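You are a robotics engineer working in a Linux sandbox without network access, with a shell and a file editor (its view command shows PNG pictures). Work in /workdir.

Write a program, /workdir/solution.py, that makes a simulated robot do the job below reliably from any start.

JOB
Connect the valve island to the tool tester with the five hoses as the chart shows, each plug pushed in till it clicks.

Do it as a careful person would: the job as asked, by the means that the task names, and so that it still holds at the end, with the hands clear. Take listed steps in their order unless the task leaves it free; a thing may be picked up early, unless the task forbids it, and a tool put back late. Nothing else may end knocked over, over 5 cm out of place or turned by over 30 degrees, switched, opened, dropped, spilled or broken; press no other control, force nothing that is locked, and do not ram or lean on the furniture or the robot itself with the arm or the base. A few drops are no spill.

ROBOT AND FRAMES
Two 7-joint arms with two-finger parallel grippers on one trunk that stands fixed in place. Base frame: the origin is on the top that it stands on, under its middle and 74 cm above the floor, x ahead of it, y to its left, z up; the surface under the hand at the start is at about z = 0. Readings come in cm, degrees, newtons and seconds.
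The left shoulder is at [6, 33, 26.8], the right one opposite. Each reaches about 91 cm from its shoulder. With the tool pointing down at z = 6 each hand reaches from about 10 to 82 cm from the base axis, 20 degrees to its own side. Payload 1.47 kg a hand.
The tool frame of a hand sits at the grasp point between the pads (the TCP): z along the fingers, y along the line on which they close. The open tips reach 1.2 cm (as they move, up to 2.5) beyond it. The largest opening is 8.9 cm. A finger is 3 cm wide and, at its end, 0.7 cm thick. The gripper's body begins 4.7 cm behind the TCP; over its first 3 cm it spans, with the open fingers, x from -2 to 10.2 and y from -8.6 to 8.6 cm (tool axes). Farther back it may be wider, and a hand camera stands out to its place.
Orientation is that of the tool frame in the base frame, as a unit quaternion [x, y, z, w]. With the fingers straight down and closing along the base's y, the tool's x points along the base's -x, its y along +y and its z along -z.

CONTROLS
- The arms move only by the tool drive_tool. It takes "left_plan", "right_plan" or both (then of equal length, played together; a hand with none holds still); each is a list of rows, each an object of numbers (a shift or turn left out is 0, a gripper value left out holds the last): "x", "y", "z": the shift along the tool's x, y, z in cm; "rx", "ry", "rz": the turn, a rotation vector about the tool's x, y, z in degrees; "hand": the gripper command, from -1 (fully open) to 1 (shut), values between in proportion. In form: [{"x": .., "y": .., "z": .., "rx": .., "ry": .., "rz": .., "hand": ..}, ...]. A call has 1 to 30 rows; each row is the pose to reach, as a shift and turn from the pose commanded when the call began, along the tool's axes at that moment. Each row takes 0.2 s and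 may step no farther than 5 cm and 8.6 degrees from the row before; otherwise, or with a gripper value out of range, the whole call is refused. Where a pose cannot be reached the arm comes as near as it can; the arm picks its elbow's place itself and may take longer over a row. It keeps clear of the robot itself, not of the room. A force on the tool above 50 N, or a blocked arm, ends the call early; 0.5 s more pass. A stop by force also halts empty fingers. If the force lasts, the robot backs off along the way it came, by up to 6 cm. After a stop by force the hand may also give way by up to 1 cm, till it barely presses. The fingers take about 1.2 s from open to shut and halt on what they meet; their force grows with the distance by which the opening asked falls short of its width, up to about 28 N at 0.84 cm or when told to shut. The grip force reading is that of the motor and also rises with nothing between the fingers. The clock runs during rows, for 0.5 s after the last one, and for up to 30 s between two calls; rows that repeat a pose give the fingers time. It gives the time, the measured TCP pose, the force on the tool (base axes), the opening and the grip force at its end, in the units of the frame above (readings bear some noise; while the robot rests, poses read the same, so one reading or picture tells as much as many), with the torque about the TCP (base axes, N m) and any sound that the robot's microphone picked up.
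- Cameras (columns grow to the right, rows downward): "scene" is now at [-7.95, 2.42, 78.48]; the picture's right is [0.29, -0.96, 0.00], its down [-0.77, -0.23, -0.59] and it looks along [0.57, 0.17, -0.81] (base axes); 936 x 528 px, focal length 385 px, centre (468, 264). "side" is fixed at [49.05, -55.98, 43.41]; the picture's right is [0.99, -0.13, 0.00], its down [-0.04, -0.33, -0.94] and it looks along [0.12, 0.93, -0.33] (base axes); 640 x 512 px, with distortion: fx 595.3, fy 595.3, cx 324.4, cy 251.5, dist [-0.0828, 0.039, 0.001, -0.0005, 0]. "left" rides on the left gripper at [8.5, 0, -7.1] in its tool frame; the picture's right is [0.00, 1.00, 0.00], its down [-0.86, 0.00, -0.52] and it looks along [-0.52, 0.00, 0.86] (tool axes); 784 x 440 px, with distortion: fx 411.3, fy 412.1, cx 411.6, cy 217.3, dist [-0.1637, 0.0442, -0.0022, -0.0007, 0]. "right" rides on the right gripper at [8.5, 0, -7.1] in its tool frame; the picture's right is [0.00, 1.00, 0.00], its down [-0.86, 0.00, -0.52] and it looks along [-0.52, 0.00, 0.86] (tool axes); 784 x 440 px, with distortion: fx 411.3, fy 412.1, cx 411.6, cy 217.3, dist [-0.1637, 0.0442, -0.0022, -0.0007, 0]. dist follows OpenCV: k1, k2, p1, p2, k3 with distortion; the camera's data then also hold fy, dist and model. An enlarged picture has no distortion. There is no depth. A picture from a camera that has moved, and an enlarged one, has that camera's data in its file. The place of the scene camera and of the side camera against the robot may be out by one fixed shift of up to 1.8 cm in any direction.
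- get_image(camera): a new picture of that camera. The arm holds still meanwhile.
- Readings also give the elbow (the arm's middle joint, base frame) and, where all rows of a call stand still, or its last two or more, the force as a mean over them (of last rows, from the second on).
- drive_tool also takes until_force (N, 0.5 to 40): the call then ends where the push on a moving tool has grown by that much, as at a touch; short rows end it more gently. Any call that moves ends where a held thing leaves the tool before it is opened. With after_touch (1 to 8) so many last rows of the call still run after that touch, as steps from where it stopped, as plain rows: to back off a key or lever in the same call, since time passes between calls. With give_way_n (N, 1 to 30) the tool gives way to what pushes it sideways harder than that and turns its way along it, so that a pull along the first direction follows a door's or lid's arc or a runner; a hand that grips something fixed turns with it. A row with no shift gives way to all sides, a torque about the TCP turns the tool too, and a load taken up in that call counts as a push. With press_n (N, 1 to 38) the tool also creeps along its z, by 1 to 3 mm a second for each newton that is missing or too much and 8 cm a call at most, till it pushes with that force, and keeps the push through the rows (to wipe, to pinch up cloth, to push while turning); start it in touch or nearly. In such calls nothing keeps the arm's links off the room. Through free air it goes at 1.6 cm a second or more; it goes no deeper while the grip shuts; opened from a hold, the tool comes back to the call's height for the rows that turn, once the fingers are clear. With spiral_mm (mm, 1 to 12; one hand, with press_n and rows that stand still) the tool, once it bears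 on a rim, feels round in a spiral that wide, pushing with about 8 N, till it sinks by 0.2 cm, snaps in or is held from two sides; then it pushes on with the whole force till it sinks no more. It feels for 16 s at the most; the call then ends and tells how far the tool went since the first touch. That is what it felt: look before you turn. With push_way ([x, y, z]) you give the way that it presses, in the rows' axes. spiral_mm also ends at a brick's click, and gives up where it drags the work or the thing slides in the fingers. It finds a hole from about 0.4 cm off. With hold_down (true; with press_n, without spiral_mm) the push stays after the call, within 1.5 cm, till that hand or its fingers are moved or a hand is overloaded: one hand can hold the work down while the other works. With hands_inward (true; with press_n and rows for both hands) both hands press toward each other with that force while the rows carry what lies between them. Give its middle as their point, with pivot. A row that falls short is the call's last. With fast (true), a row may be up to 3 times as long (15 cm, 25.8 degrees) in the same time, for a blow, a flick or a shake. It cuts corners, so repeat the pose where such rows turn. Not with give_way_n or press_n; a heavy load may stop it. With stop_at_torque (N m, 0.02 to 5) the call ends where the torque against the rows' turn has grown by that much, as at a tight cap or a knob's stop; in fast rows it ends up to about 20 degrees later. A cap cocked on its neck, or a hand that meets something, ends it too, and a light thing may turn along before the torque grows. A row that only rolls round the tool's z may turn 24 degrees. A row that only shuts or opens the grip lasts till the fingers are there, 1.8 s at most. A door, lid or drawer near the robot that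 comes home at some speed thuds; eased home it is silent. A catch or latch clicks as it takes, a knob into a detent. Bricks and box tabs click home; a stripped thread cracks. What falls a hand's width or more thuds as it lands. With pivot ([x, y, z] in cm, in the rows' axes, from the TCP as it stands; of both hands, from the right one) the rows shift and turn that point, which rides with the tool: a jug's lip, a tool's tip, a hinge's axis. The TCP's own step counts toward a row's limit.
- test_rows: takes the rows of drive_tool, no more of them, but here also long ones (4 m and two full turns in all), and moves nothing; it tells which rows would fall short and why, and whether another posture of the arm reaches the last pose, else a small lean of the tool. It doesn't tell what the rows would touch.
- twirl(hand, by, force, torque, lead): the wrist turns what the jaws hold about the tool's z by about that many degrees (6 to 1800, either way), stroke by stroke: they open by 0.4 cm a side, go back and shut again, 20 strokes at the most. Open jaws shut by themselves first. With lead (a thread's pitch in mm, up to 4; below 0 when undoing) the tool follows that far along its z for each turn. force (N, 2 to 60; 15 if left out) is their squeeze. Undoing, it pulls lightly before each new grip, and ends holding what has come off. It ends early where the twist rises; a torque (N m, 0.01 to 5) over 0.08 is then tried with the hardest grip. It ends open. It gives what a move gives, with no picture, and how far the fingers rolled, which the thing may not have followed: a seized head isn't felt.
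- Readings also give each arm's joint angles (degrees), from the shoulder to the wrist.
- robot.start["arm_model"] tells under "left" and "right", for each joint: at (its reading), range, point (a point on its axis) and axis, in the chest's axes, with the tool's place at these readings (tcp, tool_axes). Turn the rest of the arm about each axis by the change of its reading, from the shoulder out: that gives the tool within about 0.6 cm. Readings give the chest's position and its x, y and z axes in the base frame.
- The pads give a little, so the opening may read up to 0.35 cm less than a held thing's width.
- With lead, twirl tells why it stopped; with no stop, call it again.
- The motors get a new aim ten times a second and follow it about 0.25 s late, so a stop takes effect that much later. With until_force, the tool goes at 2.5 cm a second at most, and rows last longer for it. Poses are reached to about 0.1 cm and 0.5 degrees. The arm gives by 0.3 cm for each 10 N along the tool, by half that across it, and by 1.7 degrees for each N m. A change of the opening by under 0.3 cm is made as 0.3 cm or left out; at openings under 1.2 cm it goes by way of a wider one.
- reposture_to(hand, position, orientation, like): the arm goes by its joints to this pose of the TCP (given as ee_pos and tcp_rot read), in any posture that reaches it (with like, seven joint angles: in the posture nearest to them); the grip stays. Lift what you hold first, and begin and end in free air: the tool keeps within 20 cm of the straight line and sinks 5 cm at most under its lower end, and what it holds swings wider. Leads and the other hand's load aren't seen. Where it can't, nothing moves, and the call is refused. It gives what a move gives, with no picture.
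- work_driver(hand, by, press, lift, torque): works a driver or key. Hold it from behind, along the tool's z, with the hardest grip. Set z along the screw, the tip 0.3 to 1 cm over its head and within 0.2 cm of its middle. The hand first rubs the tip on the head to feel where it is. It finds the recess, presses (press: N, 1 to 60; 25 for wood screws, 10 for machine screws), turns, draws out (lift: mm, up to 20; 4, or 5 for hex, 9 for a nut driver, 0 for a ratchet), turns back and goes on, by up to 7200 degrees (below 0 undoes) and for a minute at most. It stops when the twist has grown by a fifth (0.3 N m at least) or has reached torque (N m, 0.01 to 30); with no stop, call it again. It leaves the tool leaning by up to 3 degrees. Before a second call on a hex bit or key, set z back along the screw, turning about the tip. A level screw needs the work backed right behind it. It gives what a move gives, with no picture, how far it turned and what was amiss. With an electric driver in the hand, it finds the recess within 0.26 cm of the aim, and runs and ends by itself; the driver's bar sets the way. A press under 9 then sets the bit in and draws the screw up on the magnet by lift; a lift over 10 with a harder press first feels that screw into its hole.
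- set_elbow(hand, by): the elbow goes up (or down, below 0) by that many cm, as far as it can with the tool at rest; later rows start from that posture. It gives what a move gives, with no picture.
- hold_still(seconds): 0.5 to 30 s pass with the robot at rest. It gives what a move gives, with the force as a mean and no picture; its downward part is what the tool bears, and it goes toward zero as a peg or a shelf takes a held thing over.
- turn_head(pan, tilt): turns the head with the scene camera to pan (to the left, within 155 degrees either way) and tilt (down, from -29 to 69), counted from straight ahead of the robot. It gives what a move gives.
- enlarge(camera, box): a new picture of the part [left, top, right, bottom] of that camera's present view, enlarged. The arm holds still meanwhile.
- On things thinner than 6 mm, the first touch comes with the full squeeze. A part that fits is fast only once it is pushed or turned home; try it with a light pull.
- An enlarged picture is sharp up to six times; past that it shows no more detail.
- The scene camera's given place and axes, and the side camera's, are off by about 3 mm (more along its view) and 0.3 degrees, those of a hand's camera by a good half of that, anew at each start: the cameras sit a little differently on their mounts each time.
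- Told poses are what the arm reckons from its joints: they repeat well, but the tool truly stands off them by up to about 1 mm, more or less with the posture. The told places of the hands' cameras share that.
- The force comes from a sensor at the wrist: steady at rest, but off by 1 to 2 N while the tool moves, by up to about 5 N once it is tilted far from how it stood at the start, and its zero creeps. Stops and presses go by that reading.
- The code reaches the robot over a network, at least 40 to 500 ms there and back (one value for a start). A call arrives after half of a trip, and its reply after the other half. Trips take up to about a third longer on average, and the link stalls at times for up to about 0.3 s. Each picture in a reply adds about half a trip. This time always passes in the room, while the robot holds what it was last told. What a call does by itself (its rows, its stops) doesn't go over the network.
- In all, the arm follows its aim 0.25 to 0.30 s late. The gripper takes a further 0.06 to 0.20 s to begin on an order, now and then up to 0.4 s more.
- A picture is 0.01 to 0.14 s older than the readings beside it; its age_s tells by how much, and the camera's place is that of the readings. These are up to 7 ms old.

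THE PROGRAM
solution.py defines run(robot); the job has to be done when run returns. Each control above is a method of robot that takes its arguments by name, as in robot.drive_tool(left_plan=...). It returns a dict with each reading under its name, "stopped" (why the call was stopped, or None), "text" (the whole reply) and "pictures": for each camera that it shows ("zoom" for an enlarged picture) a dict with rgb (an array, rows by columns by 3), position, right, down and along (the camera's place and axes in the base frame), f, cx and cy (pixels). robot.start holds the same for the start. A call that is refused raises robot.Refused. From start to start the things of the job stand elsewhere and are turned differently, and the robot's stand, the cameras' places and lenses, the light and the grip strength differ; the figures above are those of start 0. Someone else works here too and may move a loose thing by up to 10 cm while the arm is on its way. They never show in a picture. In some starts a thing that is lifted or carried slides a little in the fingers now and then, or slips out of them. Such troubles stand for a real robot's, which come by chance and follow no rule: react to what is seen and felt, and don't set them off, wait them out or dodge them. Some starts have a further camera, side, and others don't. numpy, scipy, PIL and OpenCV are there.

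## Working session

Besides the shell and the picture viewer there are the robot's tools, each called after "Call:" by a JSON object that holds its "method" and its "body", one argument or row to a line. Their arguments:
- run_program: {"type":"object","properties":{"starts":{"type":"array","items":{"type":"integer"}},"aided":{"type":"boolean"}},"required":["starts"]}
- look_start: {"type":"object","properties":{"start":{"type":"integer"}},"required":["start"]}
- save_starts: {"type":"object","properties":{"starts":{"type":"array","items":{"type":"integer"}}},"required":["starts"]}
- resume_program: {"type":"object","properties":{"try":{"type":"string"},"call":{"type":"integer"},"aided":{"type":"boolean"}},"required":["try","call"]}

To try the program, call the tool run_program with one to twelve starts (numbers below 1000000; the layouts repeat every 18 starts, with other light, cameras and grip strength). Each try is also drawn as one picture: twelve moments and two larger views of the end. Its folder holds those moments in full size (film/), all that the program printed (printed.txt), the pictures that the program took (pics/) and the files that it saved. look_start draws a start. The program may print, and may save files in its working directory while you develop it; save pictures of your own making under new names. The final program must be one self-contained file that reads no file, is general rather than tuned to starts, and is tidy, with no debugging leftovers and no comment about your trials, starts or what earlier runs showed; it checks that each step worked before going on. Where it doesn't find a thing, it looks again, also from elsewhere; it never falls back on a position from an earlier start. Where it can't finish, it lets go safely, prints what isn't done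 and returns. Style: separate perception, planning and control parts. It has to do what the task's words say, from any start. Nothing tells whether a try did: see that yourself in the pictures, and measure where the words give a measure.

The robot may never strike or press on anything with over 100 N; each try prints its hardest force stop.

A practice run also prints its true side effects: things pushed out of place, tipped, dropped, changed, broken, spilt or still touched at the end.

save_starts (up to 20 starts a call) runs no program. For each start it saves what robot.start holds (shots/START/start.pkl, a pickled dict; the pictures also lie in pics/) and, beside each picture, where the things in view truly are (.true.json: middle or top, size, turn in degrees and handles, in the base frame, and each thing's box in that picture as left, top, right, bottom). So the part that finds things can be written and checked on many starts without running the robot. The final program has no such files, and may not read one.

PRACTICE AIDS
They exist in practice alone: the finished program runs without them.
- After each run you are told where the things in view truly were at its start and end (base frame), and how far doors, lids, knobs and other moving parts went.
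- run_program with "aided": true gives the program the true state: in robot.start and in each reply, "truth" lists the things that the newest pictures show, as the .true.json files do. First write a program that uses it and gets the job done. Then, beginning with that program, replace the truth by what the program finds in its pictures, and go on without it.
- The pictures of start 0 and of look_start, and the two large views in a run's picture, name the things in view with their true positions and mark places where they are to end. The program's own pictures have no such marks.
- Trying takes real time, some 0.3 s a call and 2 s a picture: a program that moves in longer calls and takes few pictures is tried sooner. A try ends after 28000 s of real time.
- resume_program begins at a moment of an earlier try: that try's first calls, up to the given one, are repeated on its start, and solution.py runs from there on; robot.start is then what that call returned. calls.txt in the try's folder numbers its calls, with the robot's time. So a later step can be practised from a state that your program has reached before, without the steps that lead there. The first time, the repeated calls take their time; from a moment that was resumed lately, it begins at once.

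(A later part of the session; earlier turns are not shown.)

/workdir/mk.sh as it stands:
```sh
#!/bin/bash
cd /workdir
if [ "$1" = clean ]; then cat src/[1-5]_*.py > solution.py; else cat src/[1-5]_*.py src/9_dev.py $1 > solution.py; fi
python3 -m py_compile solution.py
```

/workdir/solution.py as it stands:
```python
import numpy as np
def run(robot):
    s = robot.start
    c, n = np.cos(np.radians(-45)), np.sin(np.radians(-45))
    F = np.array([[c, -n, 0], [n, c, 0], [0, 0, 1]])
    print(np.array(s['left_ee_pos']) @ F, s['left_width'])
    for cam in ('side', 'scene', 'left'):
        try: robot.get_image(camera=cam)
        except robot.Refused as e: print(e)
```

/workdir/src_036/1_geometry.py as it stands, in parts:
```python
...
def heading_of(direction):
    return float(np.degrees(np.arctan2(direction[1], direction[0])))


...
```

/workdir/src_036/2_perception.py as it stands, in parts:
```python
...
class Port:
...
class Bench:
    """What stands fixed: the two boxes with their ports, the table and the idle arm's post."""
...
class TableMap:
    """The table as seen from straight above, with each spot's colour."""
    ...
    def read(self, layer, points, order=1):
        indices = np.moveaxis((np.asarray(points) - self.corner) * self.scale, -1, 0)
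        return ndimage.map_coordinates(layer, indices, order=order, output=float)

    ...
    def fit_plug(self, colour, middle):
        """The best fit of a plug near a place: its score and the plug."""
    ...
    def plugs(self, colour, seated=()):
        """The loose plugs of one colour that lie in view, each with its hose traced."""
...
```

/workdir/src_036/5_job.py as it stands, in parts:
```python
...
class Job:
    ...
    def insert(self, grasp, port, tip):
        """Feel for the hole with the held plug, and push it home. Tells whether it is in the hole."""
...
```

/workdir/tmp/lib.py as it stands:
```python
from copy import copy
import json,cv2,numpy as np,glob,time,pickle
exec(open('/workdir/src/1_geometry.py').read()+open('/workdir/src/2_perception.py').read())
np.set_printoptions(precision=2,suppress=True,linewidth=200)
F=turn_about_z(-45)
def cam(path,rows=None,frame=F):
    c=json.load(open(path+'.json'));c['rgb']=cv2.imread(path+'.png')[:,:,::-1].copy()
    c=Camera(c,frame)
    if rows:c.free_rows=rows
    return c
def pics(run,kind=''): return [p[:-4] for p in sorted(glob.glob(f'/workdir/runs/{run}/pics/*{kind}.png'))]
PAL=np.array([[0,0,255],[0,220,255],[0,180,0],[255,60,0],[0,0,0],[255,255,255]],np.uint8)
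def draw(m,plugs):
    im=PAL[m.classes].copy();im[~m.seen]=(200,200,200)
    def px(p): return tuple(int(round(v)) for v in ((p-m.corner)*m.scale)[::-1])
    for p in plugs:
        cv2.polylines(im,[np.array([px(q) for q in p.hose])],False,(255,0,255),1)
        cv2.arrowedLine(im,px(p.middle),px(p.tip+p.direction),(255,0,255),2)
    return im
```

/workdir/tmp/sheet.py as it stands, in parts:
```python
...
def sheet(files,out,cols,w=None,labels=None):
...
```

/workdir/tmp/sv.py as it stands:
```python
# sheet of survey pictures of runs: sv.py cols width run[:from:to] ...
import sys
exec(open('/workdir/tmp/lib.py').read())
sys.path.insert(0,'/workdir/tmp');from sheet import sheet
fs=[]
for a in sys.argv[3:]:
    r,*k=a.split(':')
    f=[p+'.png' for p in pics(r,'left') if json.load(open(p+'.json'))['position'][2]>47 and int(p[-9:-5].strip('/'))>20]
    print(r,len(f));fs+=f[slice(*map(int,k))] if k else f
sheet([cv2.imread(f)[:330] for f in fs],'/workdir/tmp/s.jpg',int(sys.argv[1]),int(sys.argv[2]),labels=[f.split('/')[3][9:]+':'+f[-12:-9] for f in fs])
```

Call:
{"method": "resume_program", "body": {
  "try": "036_start689541",
  "call": 49
}}

```text
start 689541: the program ran to its end; ended at 65 s after 3 calls; force stops 0; side effects: red hose is still touched; picture: runs/039_start689541/film.png
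truly, at the start (base frame, cm): blue hose middle [58.4, 29.3, 0.4]; blue hose plug middle [42.3, 13.0, 0.7], turned 136.0 degrees; blue hose plug middle [74.6, 45.4, 0.7], turned 135.0 degrees; green hose middle [50.2, 34.3, 0.4]; green hose plug middle [32.7, 19.9, 0.7], turned -60.0 degrees; green hose plug middle [63.6, 52.4, 0.7], turned -28.0 degrees; red hose middle [55.3, 19.3, 0.5]; red hose plug middle [36.8, 5.9, 0.7], turned 129.0 degrees; red hose plug middle [74.4, 31.7, 0.7], turned 122.0 degrees; yellow hose middle [47.8, 28.2, 0.4]; yellow hose plug middle [29.9, 14.0, 0.7], turned -51.0 degrees; yellow hose plug middle [65.8, 42.4, 0.7], turned -55.0 degrees; black hose middle [56.5, 18.0, 0.4]; black hose plug middle [42.6, -0.2, 0.7], turned -42.0 degrees; black hose plug middle [69.6, 36.8, 0.7], turned 145.0 degrees; air line chart middle [37.3, 54.9, 16.8], turned 45.0 degrees
truly, at the end (base frame, cm): blue hose middle [58.4, 29.3, 0.4]; blue hose plug middle [42.3, 13.0, 0.7], turned 136.0 degrees; blue hose plug middle [74.6, 45.4, 0.7], turned 135.0 degrees; green hose middle [50.2, 34.3, 0.4]; green hose plug middle [32.7, 19.9, 0.7], turned -60.0 degrees; green hose plug middle [63.6, 52.4, 0.7], turned -28.0 degrees; red hose middle [35.2, -9.2, 4.3]; red hose plug middle [20.2, -14.4, 16.6], turned 143.0 degrees; red hose plug middle [43.9, -10.7, -15.6], turned 120.0 degrees; yellow hose middle [47.8, 28.2, 0.4]; yellow hose plug middle [29.9, 14.0, 0.7], turned -51.0 degrees; yellow hose plug middle [65.8, 42.4, 0.7], turned -55.0 degrees; black hose middle [56.2, 18.1, 0.4]; black hose plug middle [42.7, -0.4, 0.7], turned -38.0 degrees; black hose plug middle [69.5, 36.7, 0.7], turned 147.0 degrees
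[24.20426512  8.13879905 18.3       ] 0.52
```

Call:
{"method": "resume_program", "body": {
  "try": "036_start689541",
  "call": 52
}}

```text
start 689541: the program ran to its end; ended at 69 s after 3 calls; force stops 0; side effects: red hose is still touched; picture: runs/040_start689541/film.png
truly, at the start (base frame, cm): blue hose middle [58.4, 29.3, 0.4]; blue hose plug middle [42.3, 13.0, 0.7], turned 136.0 degrees; blue hose plug middle [74.6, 45.4, 0.7], turned 135.0 degrees; green hose middle [50.2, 34.3, 0.4]; green hose plug middle [32.7, 19.9, 0.7], turned -60.0 degrees; green hose plug middle [63.6, 52.4, 0.7], turned -28.0 degrees; red hose middle [55.3, 19.3, 0.5]; red hose plug middle [36.8, 5.9, 0.7], turned 129.0 degrees; red hose plug middle [74.4, 31.7, 0.7], turned 122.0 degrees; yellow hose middle [47.8, 28.2, 0.4]; yellow hose plug middle [29.9, 14.0, 0.7], turned -51.0 degrees; yellow hose plug middle [65.8, 42.4, 0.7], turned -55.0 degrees; black hose middle [56.5, 18.0, 0.4]; black hose plug middle [42.6, -0.2, 0.7], turned -42.0 degrees; black hose plug middle [69.6, 36.8, 0.7], turned 145.0 degrees; air line chart middle [37.3, 54.9, 16.8], turned 45.0 degrees
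truly, at the end (base frame, cm): blue hose middle [58.4, 29.3, 0.4]; blue hose plug middle [42.3, 13.0, 0.7], turned 136.0 degrees; blue hose plug middle [74.6, 45.4, 0.7], turned 135.0 degrees; green hose middle [50.2, 34.3, 0.4]; green hose plug middle [32.7, 19.9, 0.7], turned -60.0 degrees; green hose plug middle [63.6, 52.4, 0.7], turned -28.0 degrees; red hose middle [34.4, -12.8, -1.8]; red hose plug middle [16.5, -18.0, 5.9], turned -149.0 degrees; red hose plug middle [44.9, -13.6, -19.7], turned 172.0 degrees; yellow hose middle [47.8, 28.2, 0.4]; yellow hose plug middle [29.9, 14.0, 0.7], turned -51.0 degrees; yellow hose plug middle [65.8, 42.4, 0.7], turned -55.0 degrees; black hose middle [56.2, 18.1, 0.4]; black hose plug middle [42.7, -0.4, 0.7], turned -38.0 degrees; black hose plug middle [69.5, 36.7, 0.7], turned 147.0 degrees
[24.31033114  3.04055916  7.54      ] 0.52
```

Call:
{"method": "resume_program", "body": {
  "try": "036_start689541",
  "call": 46
}}

```text
start 689541: the program ran to its end; ended at 62 s after 3 calls; force stops 0; side effects: red hose is still touched; picture: runs/041_start689541/film.png
truly, at the start (base frame, cm): blue hose middle [58.4, 29.3, 0.4]; blue hose plug middle [42.3, 13.0, 0.7], turned 136.0 degrees; blue hose plug middle [74.6, 45.4, 0.7], turned 135.0 degrees; green hose middle [50.2, 34.3, 0.4]; green hose plug middle [32.7, 19.9, 0.7], turned -60.0 degrees; green hose plug middle [63.6, 52.4, 0.7], turned -28.0 degrees; red hose middle [55.3, 19.3, 0.5]; red hose plug middle [36.8, 5.9, 0.7], turned 129.0 degrees; red hose plug middle [74.4, 31.7, 0.7], turned 122.0 degrees; yellow hose middle [47.8, 28.2, 0.4]; yellow hose plug middle [29.9, 14.0, 0.7], turned -51.0 degrees; yellow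 hose plug middle [65.8, 42.4, 0.7], turned -55.0 degrees; black hose middle [56.5, 18.0, 0.4]; black hose plug middle [42.6, -0.2, 0.7], turned -42.0 degrees; black hose plug middle [69.6, 36.8, 0.7], turned 145.0 degrees; air line chart middle [37.3, 54.9, 16.8], turned 45.0 degrees
truly, at the end (base frame, cm): blue hose middle [58.4, 29.3, 0.4]; blue hose plug middle [42.3, 13.0, 0.7], turned 136.0 degrees; blue hose plug middle [74.6, 45.4, 0.7], turned 135.0 degrees; green hose middle [50.2, 34.3, 0.4]; green hose plug middle [32.7, 19.9, 0.7], turned -60.0 degrees; green hose plug middle [63.6, 52.4, 0.7], turned -28.0 degrees; red hose middle [38.5, -2.9, 16.0]; red hose plug middle [27.6, -6.6, 31.1], turned 148.0 degrees; red hose plug middle [43.7, -8.6, -5.0], turned 172.0 degrees; yellow hose middle [47.8, 28.2, 0.4]; yellow hose plug middle [29.9, 14.0, 0.7], turned -51.0 degrees; yellow hose plug middle [65.8, 42.4, 0.7], turned -55.0 degrees; black hose middle [56.2, 18.1, 0.4]; black hose plug middle [42.7, -0.4, 0.7], turned -38.0 degrees; black hose plug middle [69.5, 36.7, 0.7], turned 147.0 degrees
[24.00627522 18.97167494 32.73      ] 0.52
```

Call:
{"method": "resume_program", "body": {
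  "try": "036_start689541",
  "call": 47
}}

```text
start 689541: the program ran to its end; ended at 63 s after 3 calls; force stops 0; side effects: red hose is still touched; picture: runs/042_start689541/film.png
truly, at the start (base frame, cm): blue hose middle [58.4, 29.3, 0.4]; blue hose plug middle [42.3, 13.0, 0.7], turned 136.0 degrees; blue hose plug middle [74.6, 45.4, 0.7], turned 135.0 degrees; green hose middle [50.2, 34.3, 0.4]; green hose plug middle [32.7, 19.9, 0.7], turned -60.0 degrees; green hose plug middle [63.6, 52.4, 0.7], turned -28.0 degrees; red hose middle [55.3, 19.3, 0.5]; red hose plug middle [36.8, 5.9, 0.7], turned 129.0 degrees; red hose plug middle [74.4, 31.7, 0.7], turned 122.0 degrees; yellow hose middle [47.8, 28.2, 0.4]; yellow hose plug middle [29.9, 14.0, 0.7], turned -51.0 degrees; yellow hose plug middle [65.8, 42.4, 0.7], turned -55.0 degrees; black hose middle [56.5, 18.0, 0.4]; black hose plug middle [42.6, -0.2, 0.7], turned -42.0 degrees; black hose plug middle [69.6, 36.8, 0.7], turned 145.0 degrees; air line chart middle [37.3, 54.9, 16.8], turned 45.0 degrees
truly, at the end (base frame, cm): blue hose middle [58.4, 29.3, 0.4]; blue hose plug middle [42.3, 13.0, 0.7], turned 136.0 degrees; blue hose plug middle [74.6, 45.4, 0.7], turned 135.0 degrees; green hose middle [50.2, 34.3, 0.4]; green hose plug middle [32.7, 19.9, 0.7], turned -60.0 degrees; green hose plug middle [63.6, 52.4, 0.7], turned -28.0 degrees; red hose middle [36.5, -6.2, 11.7]; red hose plug middle [24.8, -9.5, 26.5], turned 148.0 degrees; red hose plug middle [42.5, -10.9, -9.3], turned 166.0 degrees; yellow hose middle [47.8, 28.2, 0.4]; yellow hose plug middle [29.9, 14.0, 0.7], turned -51.0 degrees; yellow hose plug middle [65.8, 42.4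, 0.7], turned -55.0 degrees; black hose middle [56.2, 18.1, 0.4]; black hose plug middle [42.7, -0.4, 0.7], turned -38.0 degrees; black hose plug middle [69.5, 36.7, 0.7], turned 147.0 degrees
[24.06284376 14.88459774 28.14      ] 0.52
```

Call:
{"method": "resume_program", "body": {
  "try": "036_start689541",
  "call": 48
}}

```text
start 689541: the program ran to its end; ended at 64 s after 3 calls; force stops 0; side effects: red hose is still touched; picture: runs/043_start689541/film.png
truly, at the start (base frame, cm): blue hose middle [58.4, 29.3, 0.4]; blue hose plug middle [42.3, 13.0, 0.7], turned 136.0 degrees; blue hose plug middle [74.6, 45.4, 0.7], turned 135.0 degrees; green hose middle [50.2, 34.3, 0.4]; green hose plug middle [32.7, 19.9, 0.7], turned -60.0 degrees; green hose plug middle [63.6, 52.4, 0.7], turned -28.0 degrees; red hose middle [55.3, 19.3, 0.5]; red hose plug middle [36.8, 5.9, 0.7], turned 129.0 degrees; red hose plug middle [74.4, 31.7, 0.7], turned 122.0 degrees; yellow hose middle [47.8, 28.2, 0.4]; yellow hose plug middle [29.9, 14.0, 0.7], turned -51.0 degrees; yellow hose plug middle [65.8, 42.4, 0.7], turned -55.0 degrees; black hose middle [56.5, 18.0, 0.4]; black hose plug middle [42.6, -0.2, 0.7], turned -42.0 degrees; black hose plug middle [69.6, 36.8, 0.7], turned 145.0 degrees; air line chart middle [37.3, 54.9, 16.8], turned 45.0 degrees
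truly, at the end (base frame, cm): blue hose middle [58.4, 29.3, 0.4]; blue hose plug middle [42.3, 13.0, 0.7], turned 136.0 degrees; blue hose plug middle [74.6, 45.4, 0.7], turned 135.0 degrees; green hose middle [50.2, 34.3, 0.4]; green hose plug middle [32.7, 19.9, 0.7], turned -60.0 degrees; green hose plug middle [63.6, 52.4, 0.7], turned -28.0 degrees; red hose middle [35.8, -7.7, 8.6]; red hose plug middle [21.9, -12.6, 22.0], turned 147.0 degrees; red hose plug middle [44.4, -10.0, -11.8], turned 151.0 degrees; yellow hose middle [47.8, 28.2, 0.4]; yellow hose plug middle [29.9, 14.0, 0.7], turned -51.0 degrees; yellow hose plug middle [65.8, 42.4, 0.7], turned -55.0 degrees; black hose middle [56.2, 18.1, 0.4]; black hose plug middle [42.7, -0.4, 0.7], turned -38.0 degrees; black hose plug middle [69.5, 36.7, 0.7], turned 147.0 degrees
[24.17598085 10.62781492 23.7       ] 0.52
```

```bash
cd /workdir && ./mk.sh clean; python3 tmp/sv.py 3 600 036_start265143:0:21
```

```text
036_start265143 70
```

View /workdir/tmp/s.jpg

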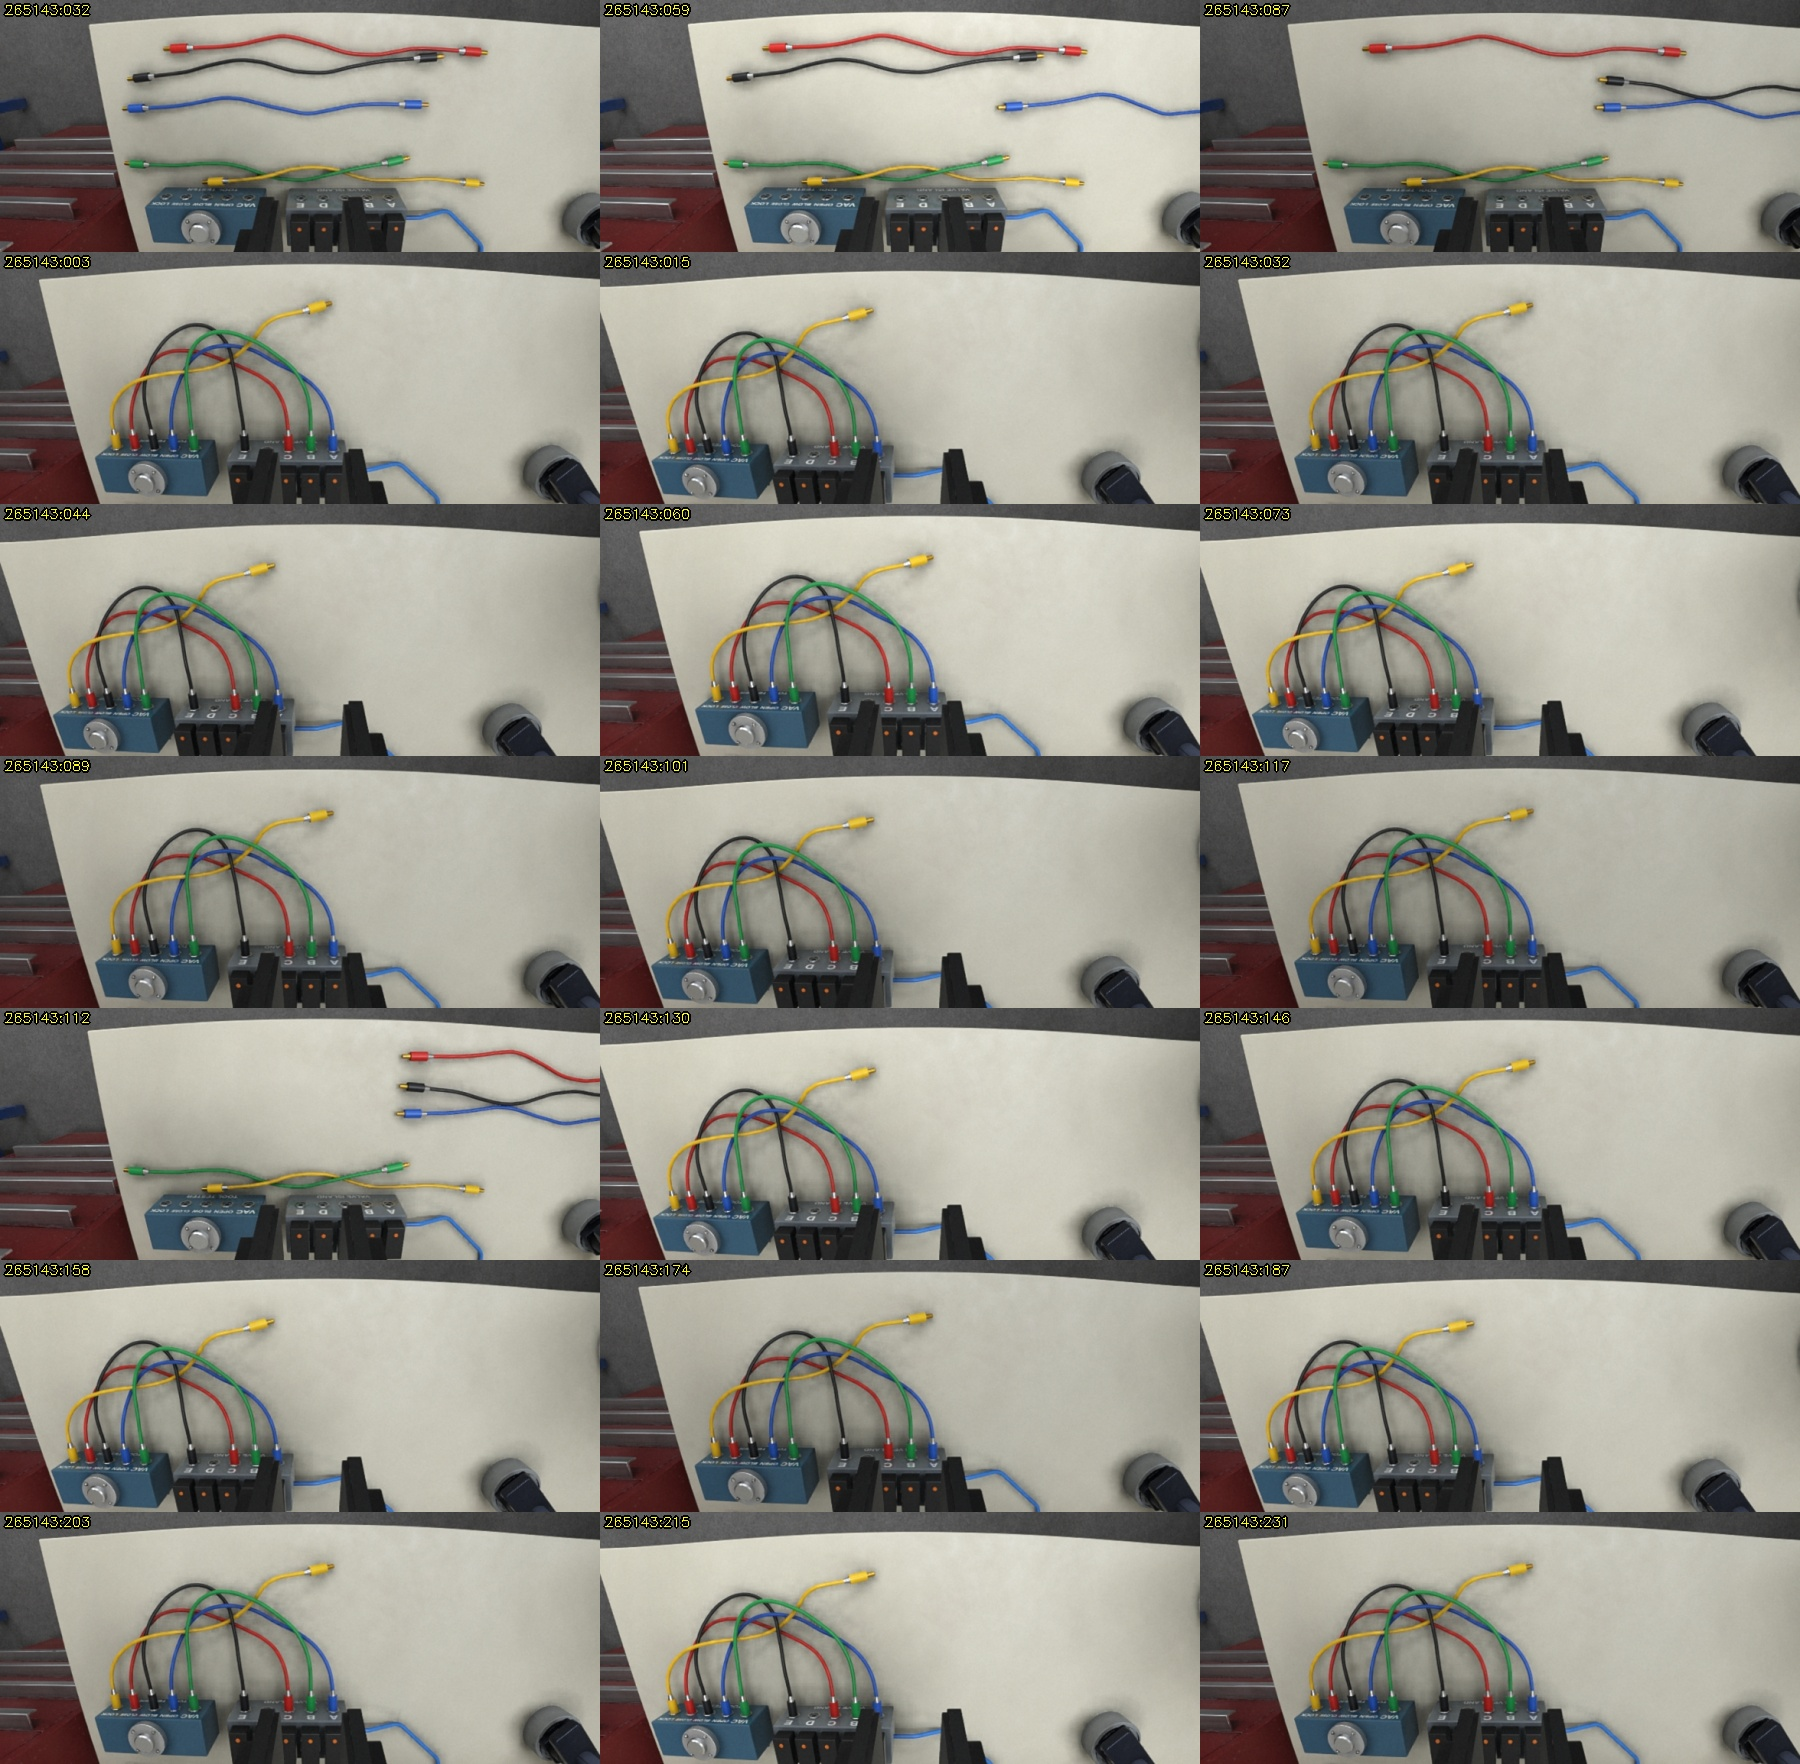

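```bash
cd /workdir && sed -i "s|def pics(run,kind=''): return .*|def pics(run,kind=''): return [p[:-4] for p in sorted(glob.glob(f'/workdir/runs/{run}/pics/*{kind}.png'),key=lambda p:int(p.split('/')[-1].split('_')[0]))]|" tmp/lib.py && sed -i "s|int(p\[-9:-5\].strip('/'))>20|int(p.split('/')[-1].split('_')[0])>20|; s|f\[-12:-9\]|f.split('/')[-1].split('_')[0]|" tmp/sv.py && python3 tmp/sv.py 4 470 036_start265143:3:35
```

```text
036_start265143 70
```

View /workdir/tmp/s.jpg

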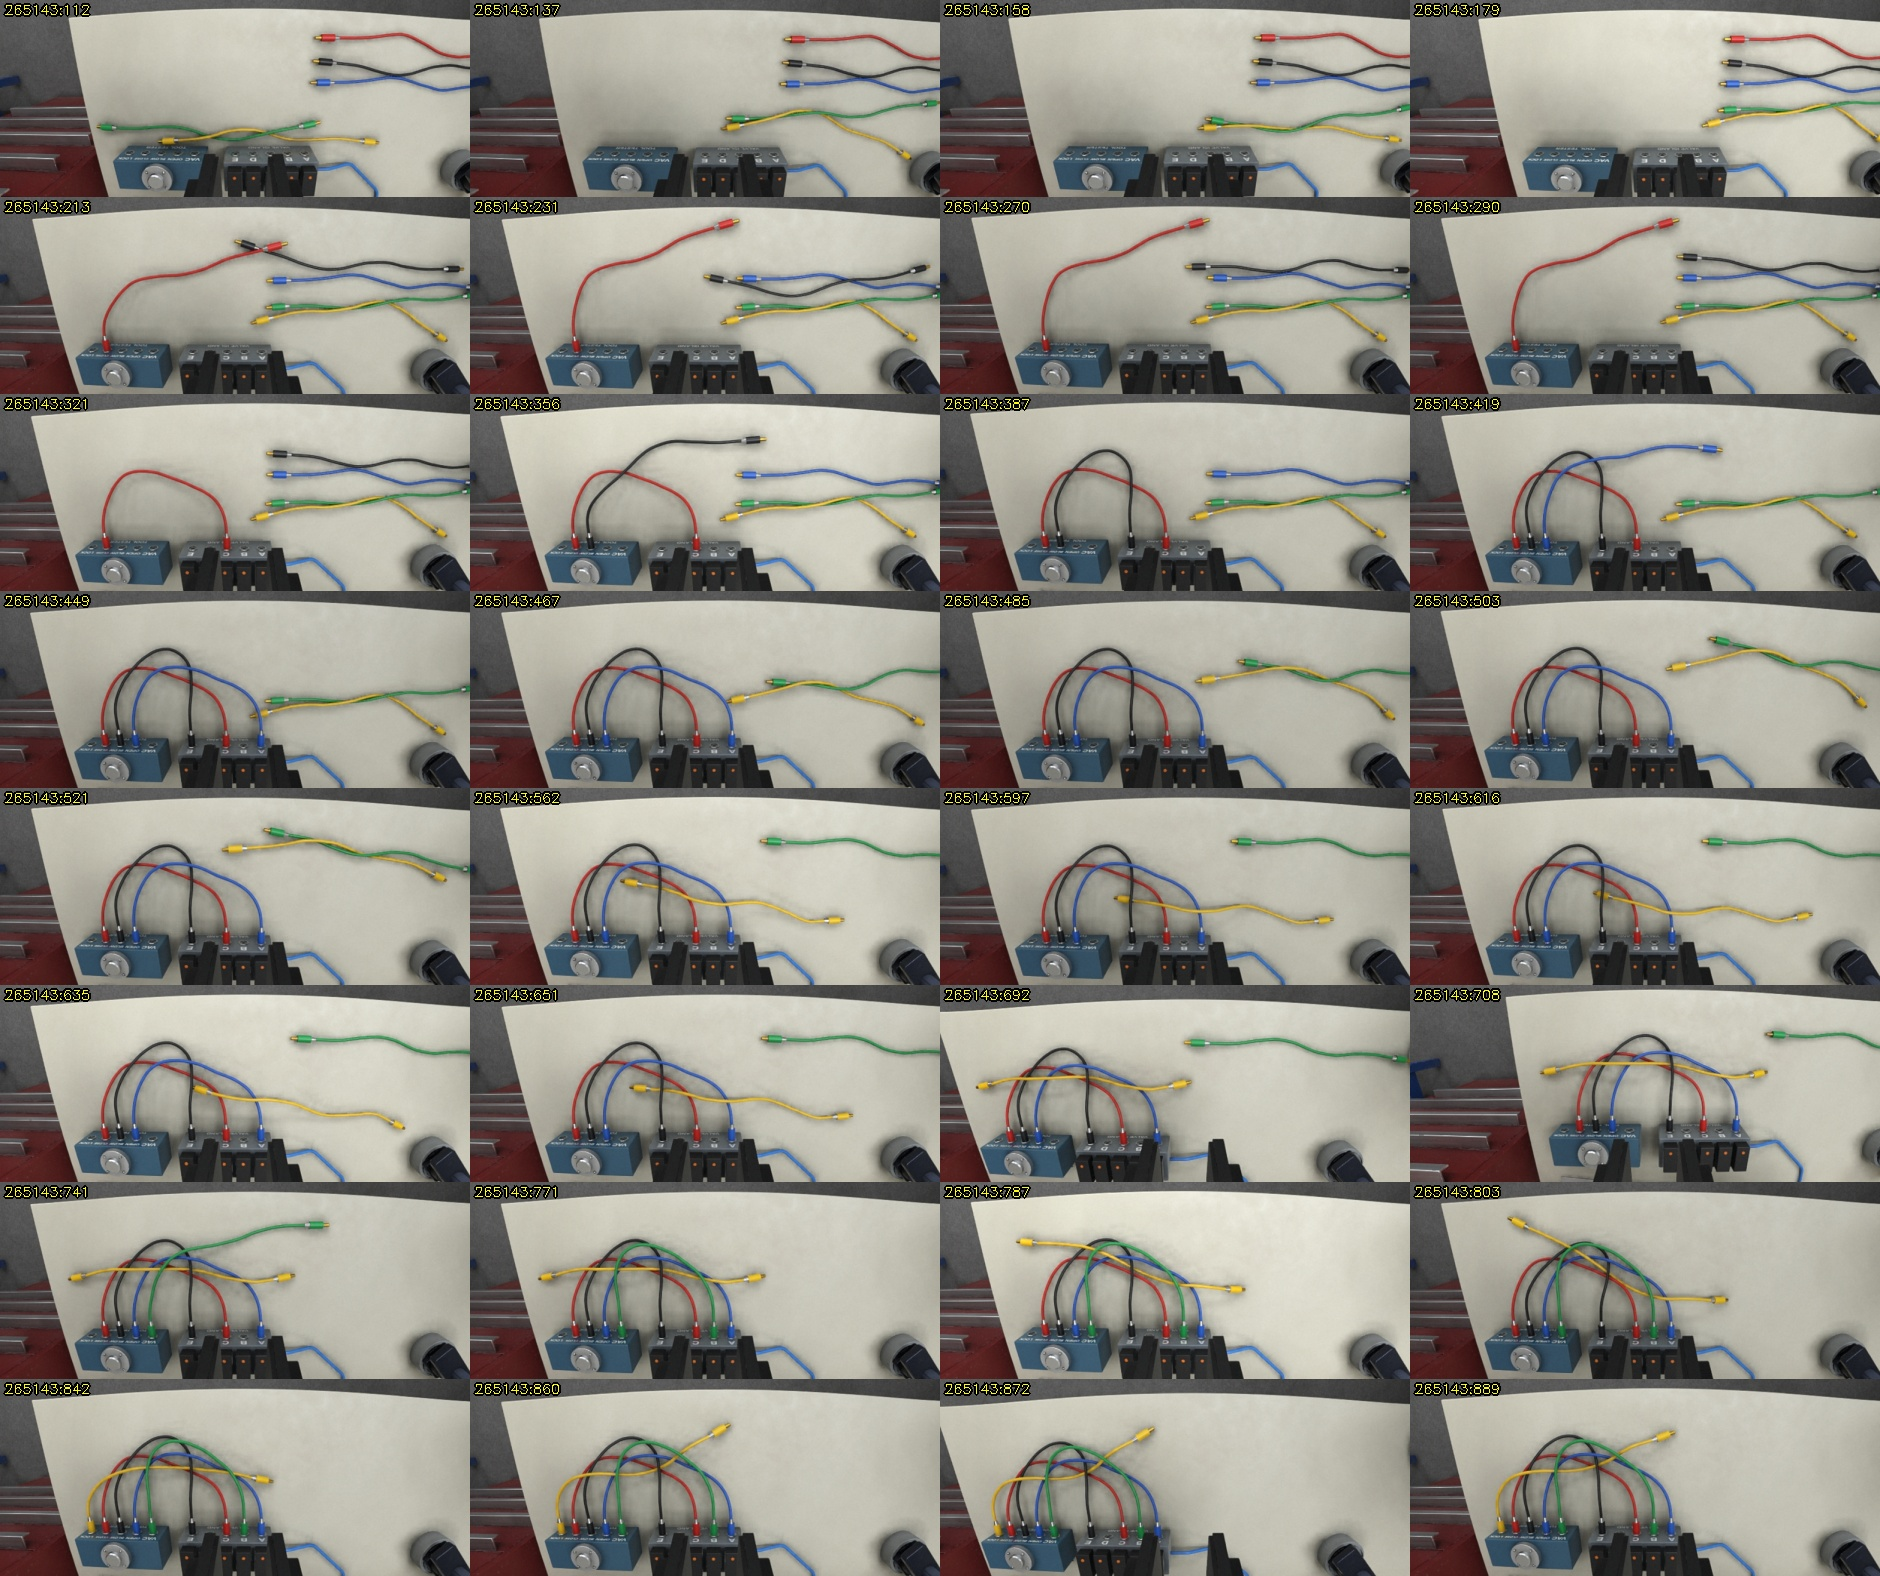

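```bash
cd /workdir && ls runs/036_start265143/pics | grep png | sort -n | awk -F_ '$1>=521 && $1<=565 || $1>=651 && $1<=692 || $1>=858 && $1<=902' | tr '\n' ' '; cat > tmp/pp.py <<'E'
# pp.py run cols width from to [from to ...]: sheet of all pictures in those ranges
import sys
exec(open('/workdir/tmp/lib.py').read())
sys.path.insert(0,'/workdir/tmp');from sheet import sheet
r=sys.argv[1];k=list(map(int,sys.argv[4:]));n=lambda p:int(p.split('/')[-1].split('_')[0])
fs=[p for p in pics(r) if any(a<=n(p)<=b for a,b in zip(k[::2],k[1::2]))]
sheet([cv2.resize(cv2.imread(f+'.png'),(784,440)) for f in fs],'/workdir/tmp/s.jpg',int(sys.argv[2]),int(sys.argv[3]),labels=[f.split('/')[-1] for f in fs])
E
python3 tmp/pp.py 036_start265143 4 470 522 561 652 691 861 901
```

```text
521_left.png 523_left.png 562_left.png 564_left.png 651_left.png 653_left.png 664_zoom.png 675_left.png 677_left.png 692_left.png 860_left.png 862_left.png 866_left.png 868_left.png 872_left.png 874_left.png 889_left.png 891_left.png 895_left.png 897_left.png 901_left.png 
```

View /workdir/tmp/s.jpg

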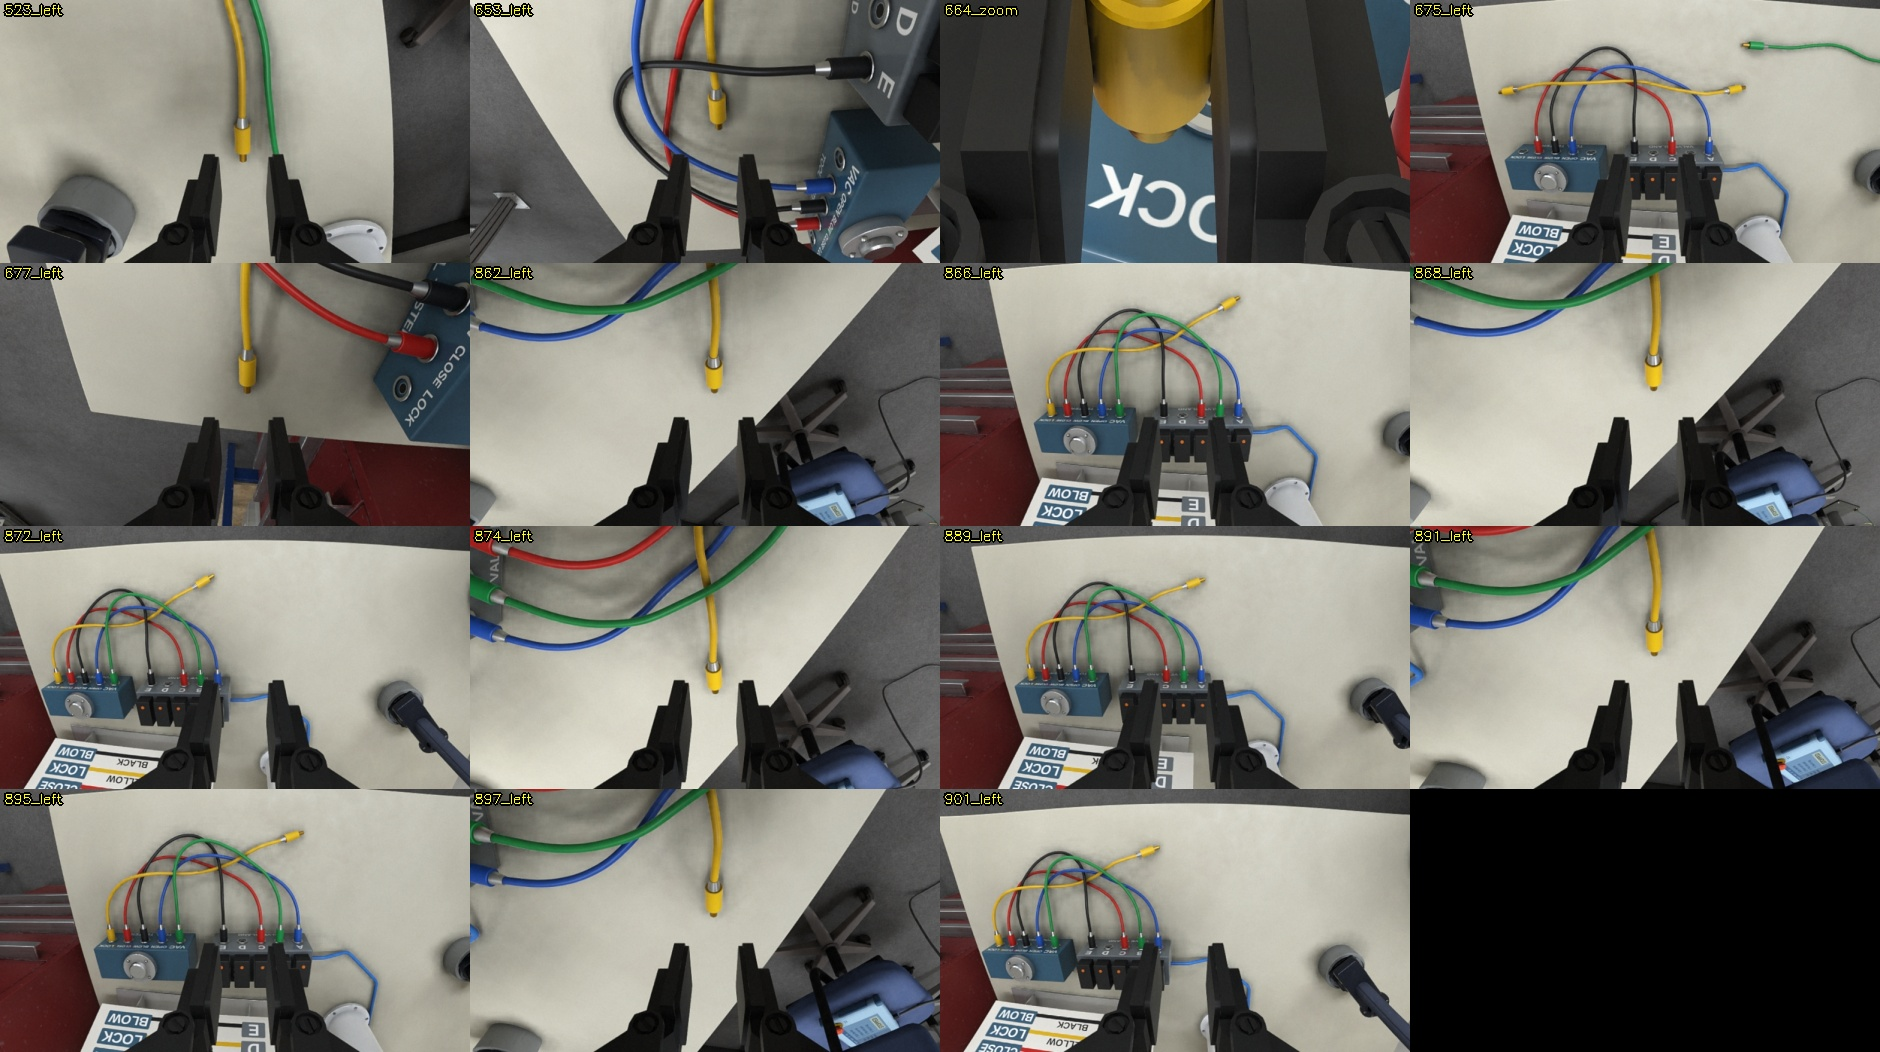

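```bash
cd /workdir && grep -E "fine|edges|mount" runs/035_start111/log.txt | head; cat > tmp/t40.py <<'E'
exec(open('/workdir/tmp/lib.py').read())
import sys
rows=[[Port(p) for p in np.linspace([6.55,43.3,4.2],[6.55,57.7,4.2],5)],[Port(p) for p in np.linspace([6.55,66.3,4.2],[6.55,80.7,4.2],5)]]
bench=Bench(rows,np.array([27.6,-19,0]));bench.front,bench.end=36,90
ims=[]
for n,spot in ((862,(27,47)),(868,(27,47)),(891,(27,46)),(897,(27,46)),(677,(15,83)),(653,(14,61))):
    c=cam(f'/workdir/runs/036_start265143/pics/{n}_left',rows=262)
    m=TableMap(c,bench,np.array(spot)-9,(18,18),22)
    colour=1
    bulk = ndimage.gaussian_filter(m.layers[colour], 0.5 * m.scale)
    peaks = (bulk == ndimage.maximum_filter(bulk, int(1.5 * m.scale))) & (bulk > 0.52) & m.on_table
    fits=[m.fit_plug(colour,m.corner+p/m.scale) for p in np.argwhere(peaks)]
    print(n,[(round(s,2),p.middle,round(heading_of(p.direction))) for s,p in fits])
    ims.append(draw(m,m.plugs(1)))
cv2.imwrite('/workdir/tmp/s.jpg',np.vstack([np.hstack(ims[:3]),np.hstack(ims[3:])]))
E
python3 tmp/t40.py
cat > solution.py <<'E'
import numpy as np
def run(robot):
    c, n = np.cos(np.radians(-45)), np.sin(np.radians(-45))
    F = np.array([[c, -n, 0], [n, c, 0], [0, 0, 1]])
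    print(np.round(np.array(robot.start['left_ee_pos']) @ F, 1))
    for i in range(10):
        r = robot.get_image(camera='side')
        print(r.get('time'), [np.round(np.array(t['middle']) @ F, 1).tolist() for t in r['truth'] if 'red' in t['name'] and 'middle' in t])
E
```

```text
## mount [0.24 0.02 0.02]
   fine [ 6.73 66.36  4.15  6.67 80.77  4.15]
   fine [ 6.76 43.35  4.24  6.84 57.74  4.24]
   edges (np.float64(35.03922529677884), np.float64(91.96842540006946))
862 [(np.float64(0.97), array([27.6 , 45.32]), 120)]
868 [(np.float64(0.97), array([27.65, 45.32]), 120)]
891 [(np.float64(0.98), array([26.26, 44.58]), 109)]
897 [(np.float64(0.98), array([26.26, 44.6 ]), 108)]
677 [(np.float64(1.17), array([18.84, 83.51]), 100)]
653 [(np.float64(0.99), array([17.27, 62.53]), 88)]
```

View /workdir/tmp/s.jpg

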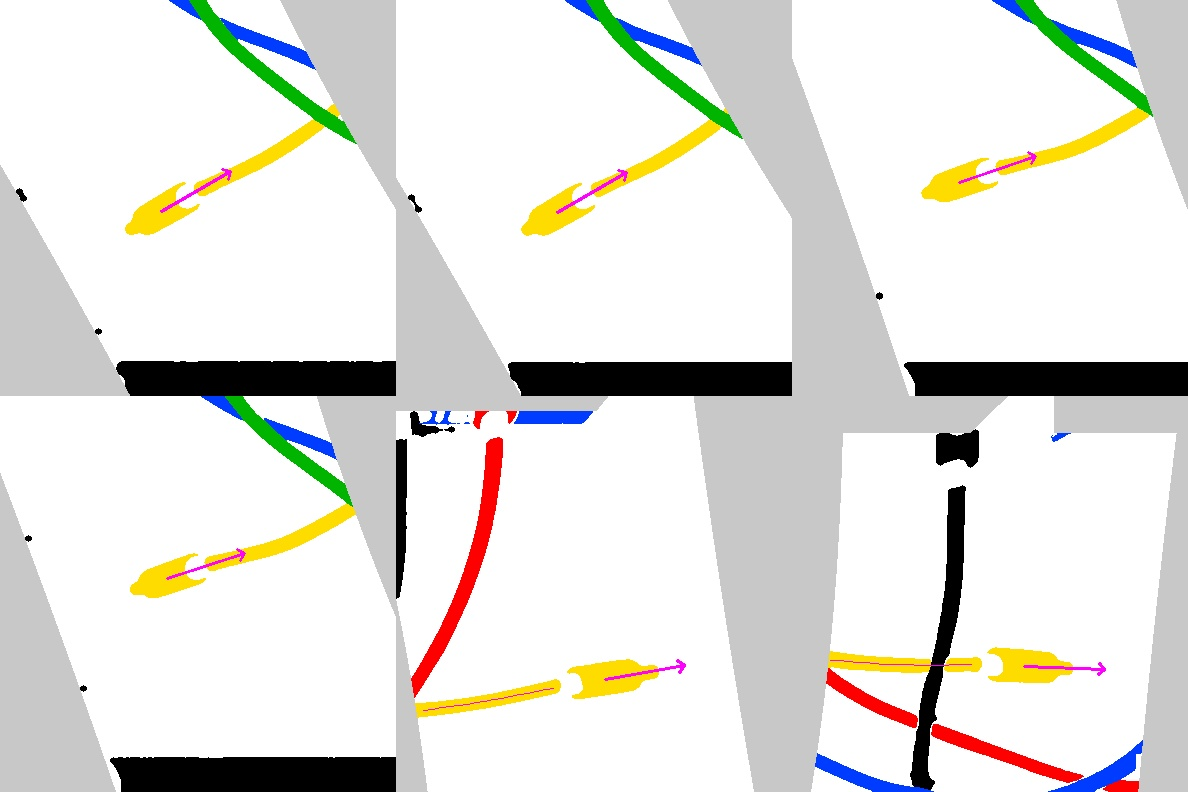

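Call:
{"method": "resume_program", "body": {
  "try": "036_start689541",
  "call": 42,
  "aided": true
}}

```text
start 689541: the program ran to its end; ended at 59 s after 10 calls; force stops 0; side effects: red hose is still touched; picture: runs/044_start689541/film.png
truly, at the start (base frame, cm): blue hose middle [58.4, 29.3, 0.4]; blue hose plug middle [42.3, 13.0, 0.7], turned 136.0 degrees; blue hose plug middle [74.6, 45.4, 0.7], turned 135.0 degrees; green hose middle [50.2, 34.3, 0.4]; green hose plug middle [32.7, 19.9, 0.7], turned -60.0 degrees; green hose plug middle [63.6, 52.4, 0.7], turned -28.0 degrees; red hose middle [55.3, 19.3, 0.5]; red hose plug middle [36.8, 5.9, 0.7], turned 129.0 degrees; red hose plug middle [74.4, 31.7, 0.7], turned 122.0 degrees; yellow hose middle [47.8, 28.2, 0.4]; yellow hose plug middle [29.9, 14.0, 0.7], turned -51.0 degrees; yellow hose plug middle [65.8, 42.4, 0.7], turned -55.0 degrees; black hose middle [56.5, 18.0, 0.4]; black hose plug middle [42.6, -0.2, 0.7], turned -42.0 degrees; black hose plug middle [69.6, 36.8, 0.7], turned 145.0 degrees; air line chart middle [37.3, 54.9, 16.8], turned 45.0 degrees
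truly, at the end (base frame, cm): blue hose middle [58.4, 29.3, 0.4]; blue hose plug middle [42.3, 13.0, 0.7], turned 136.0 degrees; blue hose plug middle [74.6, 45.4, 0.7], turned 135.0 degrees; green hose middle [50.2, 34.3, 0.4]; green hose plug middle [32.7, 19.9, 0.7], turned -60.0 degrees; green hose plug middle [63.6, 52.4, 0.7], turned -28.0 degrees; red hose middle [49.2, 17.0, 26.6]; red hose plug middle [42.3, 8.6, 42.5], turned 143.0 degrees; red hose plug middle [49.1, 18.4, 4.2], turned 169.0 degrees; yellow hose middle [47.8, 28.2, 0.4]; yellow hose plug middle [29.9, 14.0, 0.7], turned -51.0 degrees; yellow hose plug middle [65.8, 42.4, 0.7], turned -55.0 degrees; black hose middle [56.2, 18.1, 0.4]; black hose plug middle [42.6, -0.4, 0.7], turned -39.0 degrees; black hose plug middle [69.5, 36.7, 0.7], turned 152.0 degrees
[23.6 40.  44.2]
None []
None []
None []
None []
None []
None []
None []
None []
None []
None []
```

Call:
{"method": "resume_program", "body": {
  "try": "036_start689541",
  "call": 45,
  "aided": true
}}

```text
start 689541: the program ran to its end; ended at 62 s after 10 calls; force stops 0; side effects: red hose is still touched; picture: runs/045_start689541/film.png
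truly, at the start (base frame, cm): blue hose middle [58.4, 29.3, 0.4]; blue hose plug middle [42.3, 13.0, 0.7], turned 136.0 degrees; blue hose plug middle [74.6, 45.4, 0.7], turned 135.0 degrees; green hose middle [50.2, 34.3, 0.4]; green hose plug middle [32.7, 19.9, 0.7], turned -60.0 degrees; green hose plug middle [63.6, 52.4, 0.7], turned -28.0 degrees; red hose middle [55.3, 19.3, 0.5]; red hose plug middle [36.8, 5.9, 0.7], turned 129.0 degrees; red hose plug middle [74.4, 31.7, 0.7], turned 122.0 degrees; yellow hose middle [47.8, 28.2, 0.4]; yellow hose plug middle [29.9, 14.0, 0.7], turned -51.0 degrees; yellow hose plug middle [65.8, 42.4, 0.7], turned -55.0 degrees; black hose middle [56.5, 18.0, 0.4]; black hose plug middle [42.6, -0.2, 0.7], turned -42.0 degrees; black hose plug middle [69.6, 36.8, 0.7], turned 145.0 degrees; air line chart middle [37.3, 54.9, 16.8], turned 45.0 degrees
truly, at the end (base frame, cm): blue hose middle [58.4, 29.3, 0.4]; blue hose plug middle [42.3, 13.0, 0.7], turned 136.0 degrees; blue hose plug middle [74.6, 45.4, 0.7], turned 135.0 degrees; green hose middle [50.2, 34.3, 0.4]; green hose plug middle [32.7, 19.9, 0.7], turned -60.0 degrees; green hose plug middle [63.6, 52.4, 0.7], turned -28.0 degrees; red hose middle [42.2, 7.5, 21.8]; red hose plug middle [30.5, -3.6, 35.5], turned 145.0 degrees; red hose plug middle [51.6, 13.6, 2.2], turned 166.0 degrees; yellow hose middle [47.8, 28.2, 0.4]; yellow hose plug middle [29.9, 14.0, 0.7], turned -51.0 degrees; yellow hose plug middle [65.8, 42.4, 0.7], turned -55.0 degrees; black hose middle [56.1, 18.1, 0.4]; black hose plug middle [42.6, -0.4, 0.7], turned -38.0 degrees; black hose plug middle [69.5, 36.7, 0.7], turned 145.0 degrees
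[23.9 23.1 37.2]
None []
None []
None []
None []
None []
None []
None []
None []
None []
None []
```

```bash
cd /workdir && ls runs/037_start689541/pics runs/045_start689541/pics | grep png | tr '\n' ' '; python3 - <<'E'
import sys,glob,cv2
sys.path.insert(0,'/workdir/tmp');from sheet import sheet
fs=[sorted(glob.glob(f'/workdir/runs/{r}_start689541/pics/*{c}.png'))[-1] for c in ('side','scene') for r in ('037','038','041','039')]
sheet([cv2.resize(cv2.imread(f),(640,480)) for f in fs],'/workdir/tmp/s.jpg',4,480,labels=[f.split('/')[3][:3] for f in fs])
E
```

```text
051_side.png 052_scene.png 053_left.png 057_side.png 058_side.png 059_side.png 060_side.png 061_side.png 062_side.png 063_side.png 064_side.png 065_side.png 066_side.png 
```

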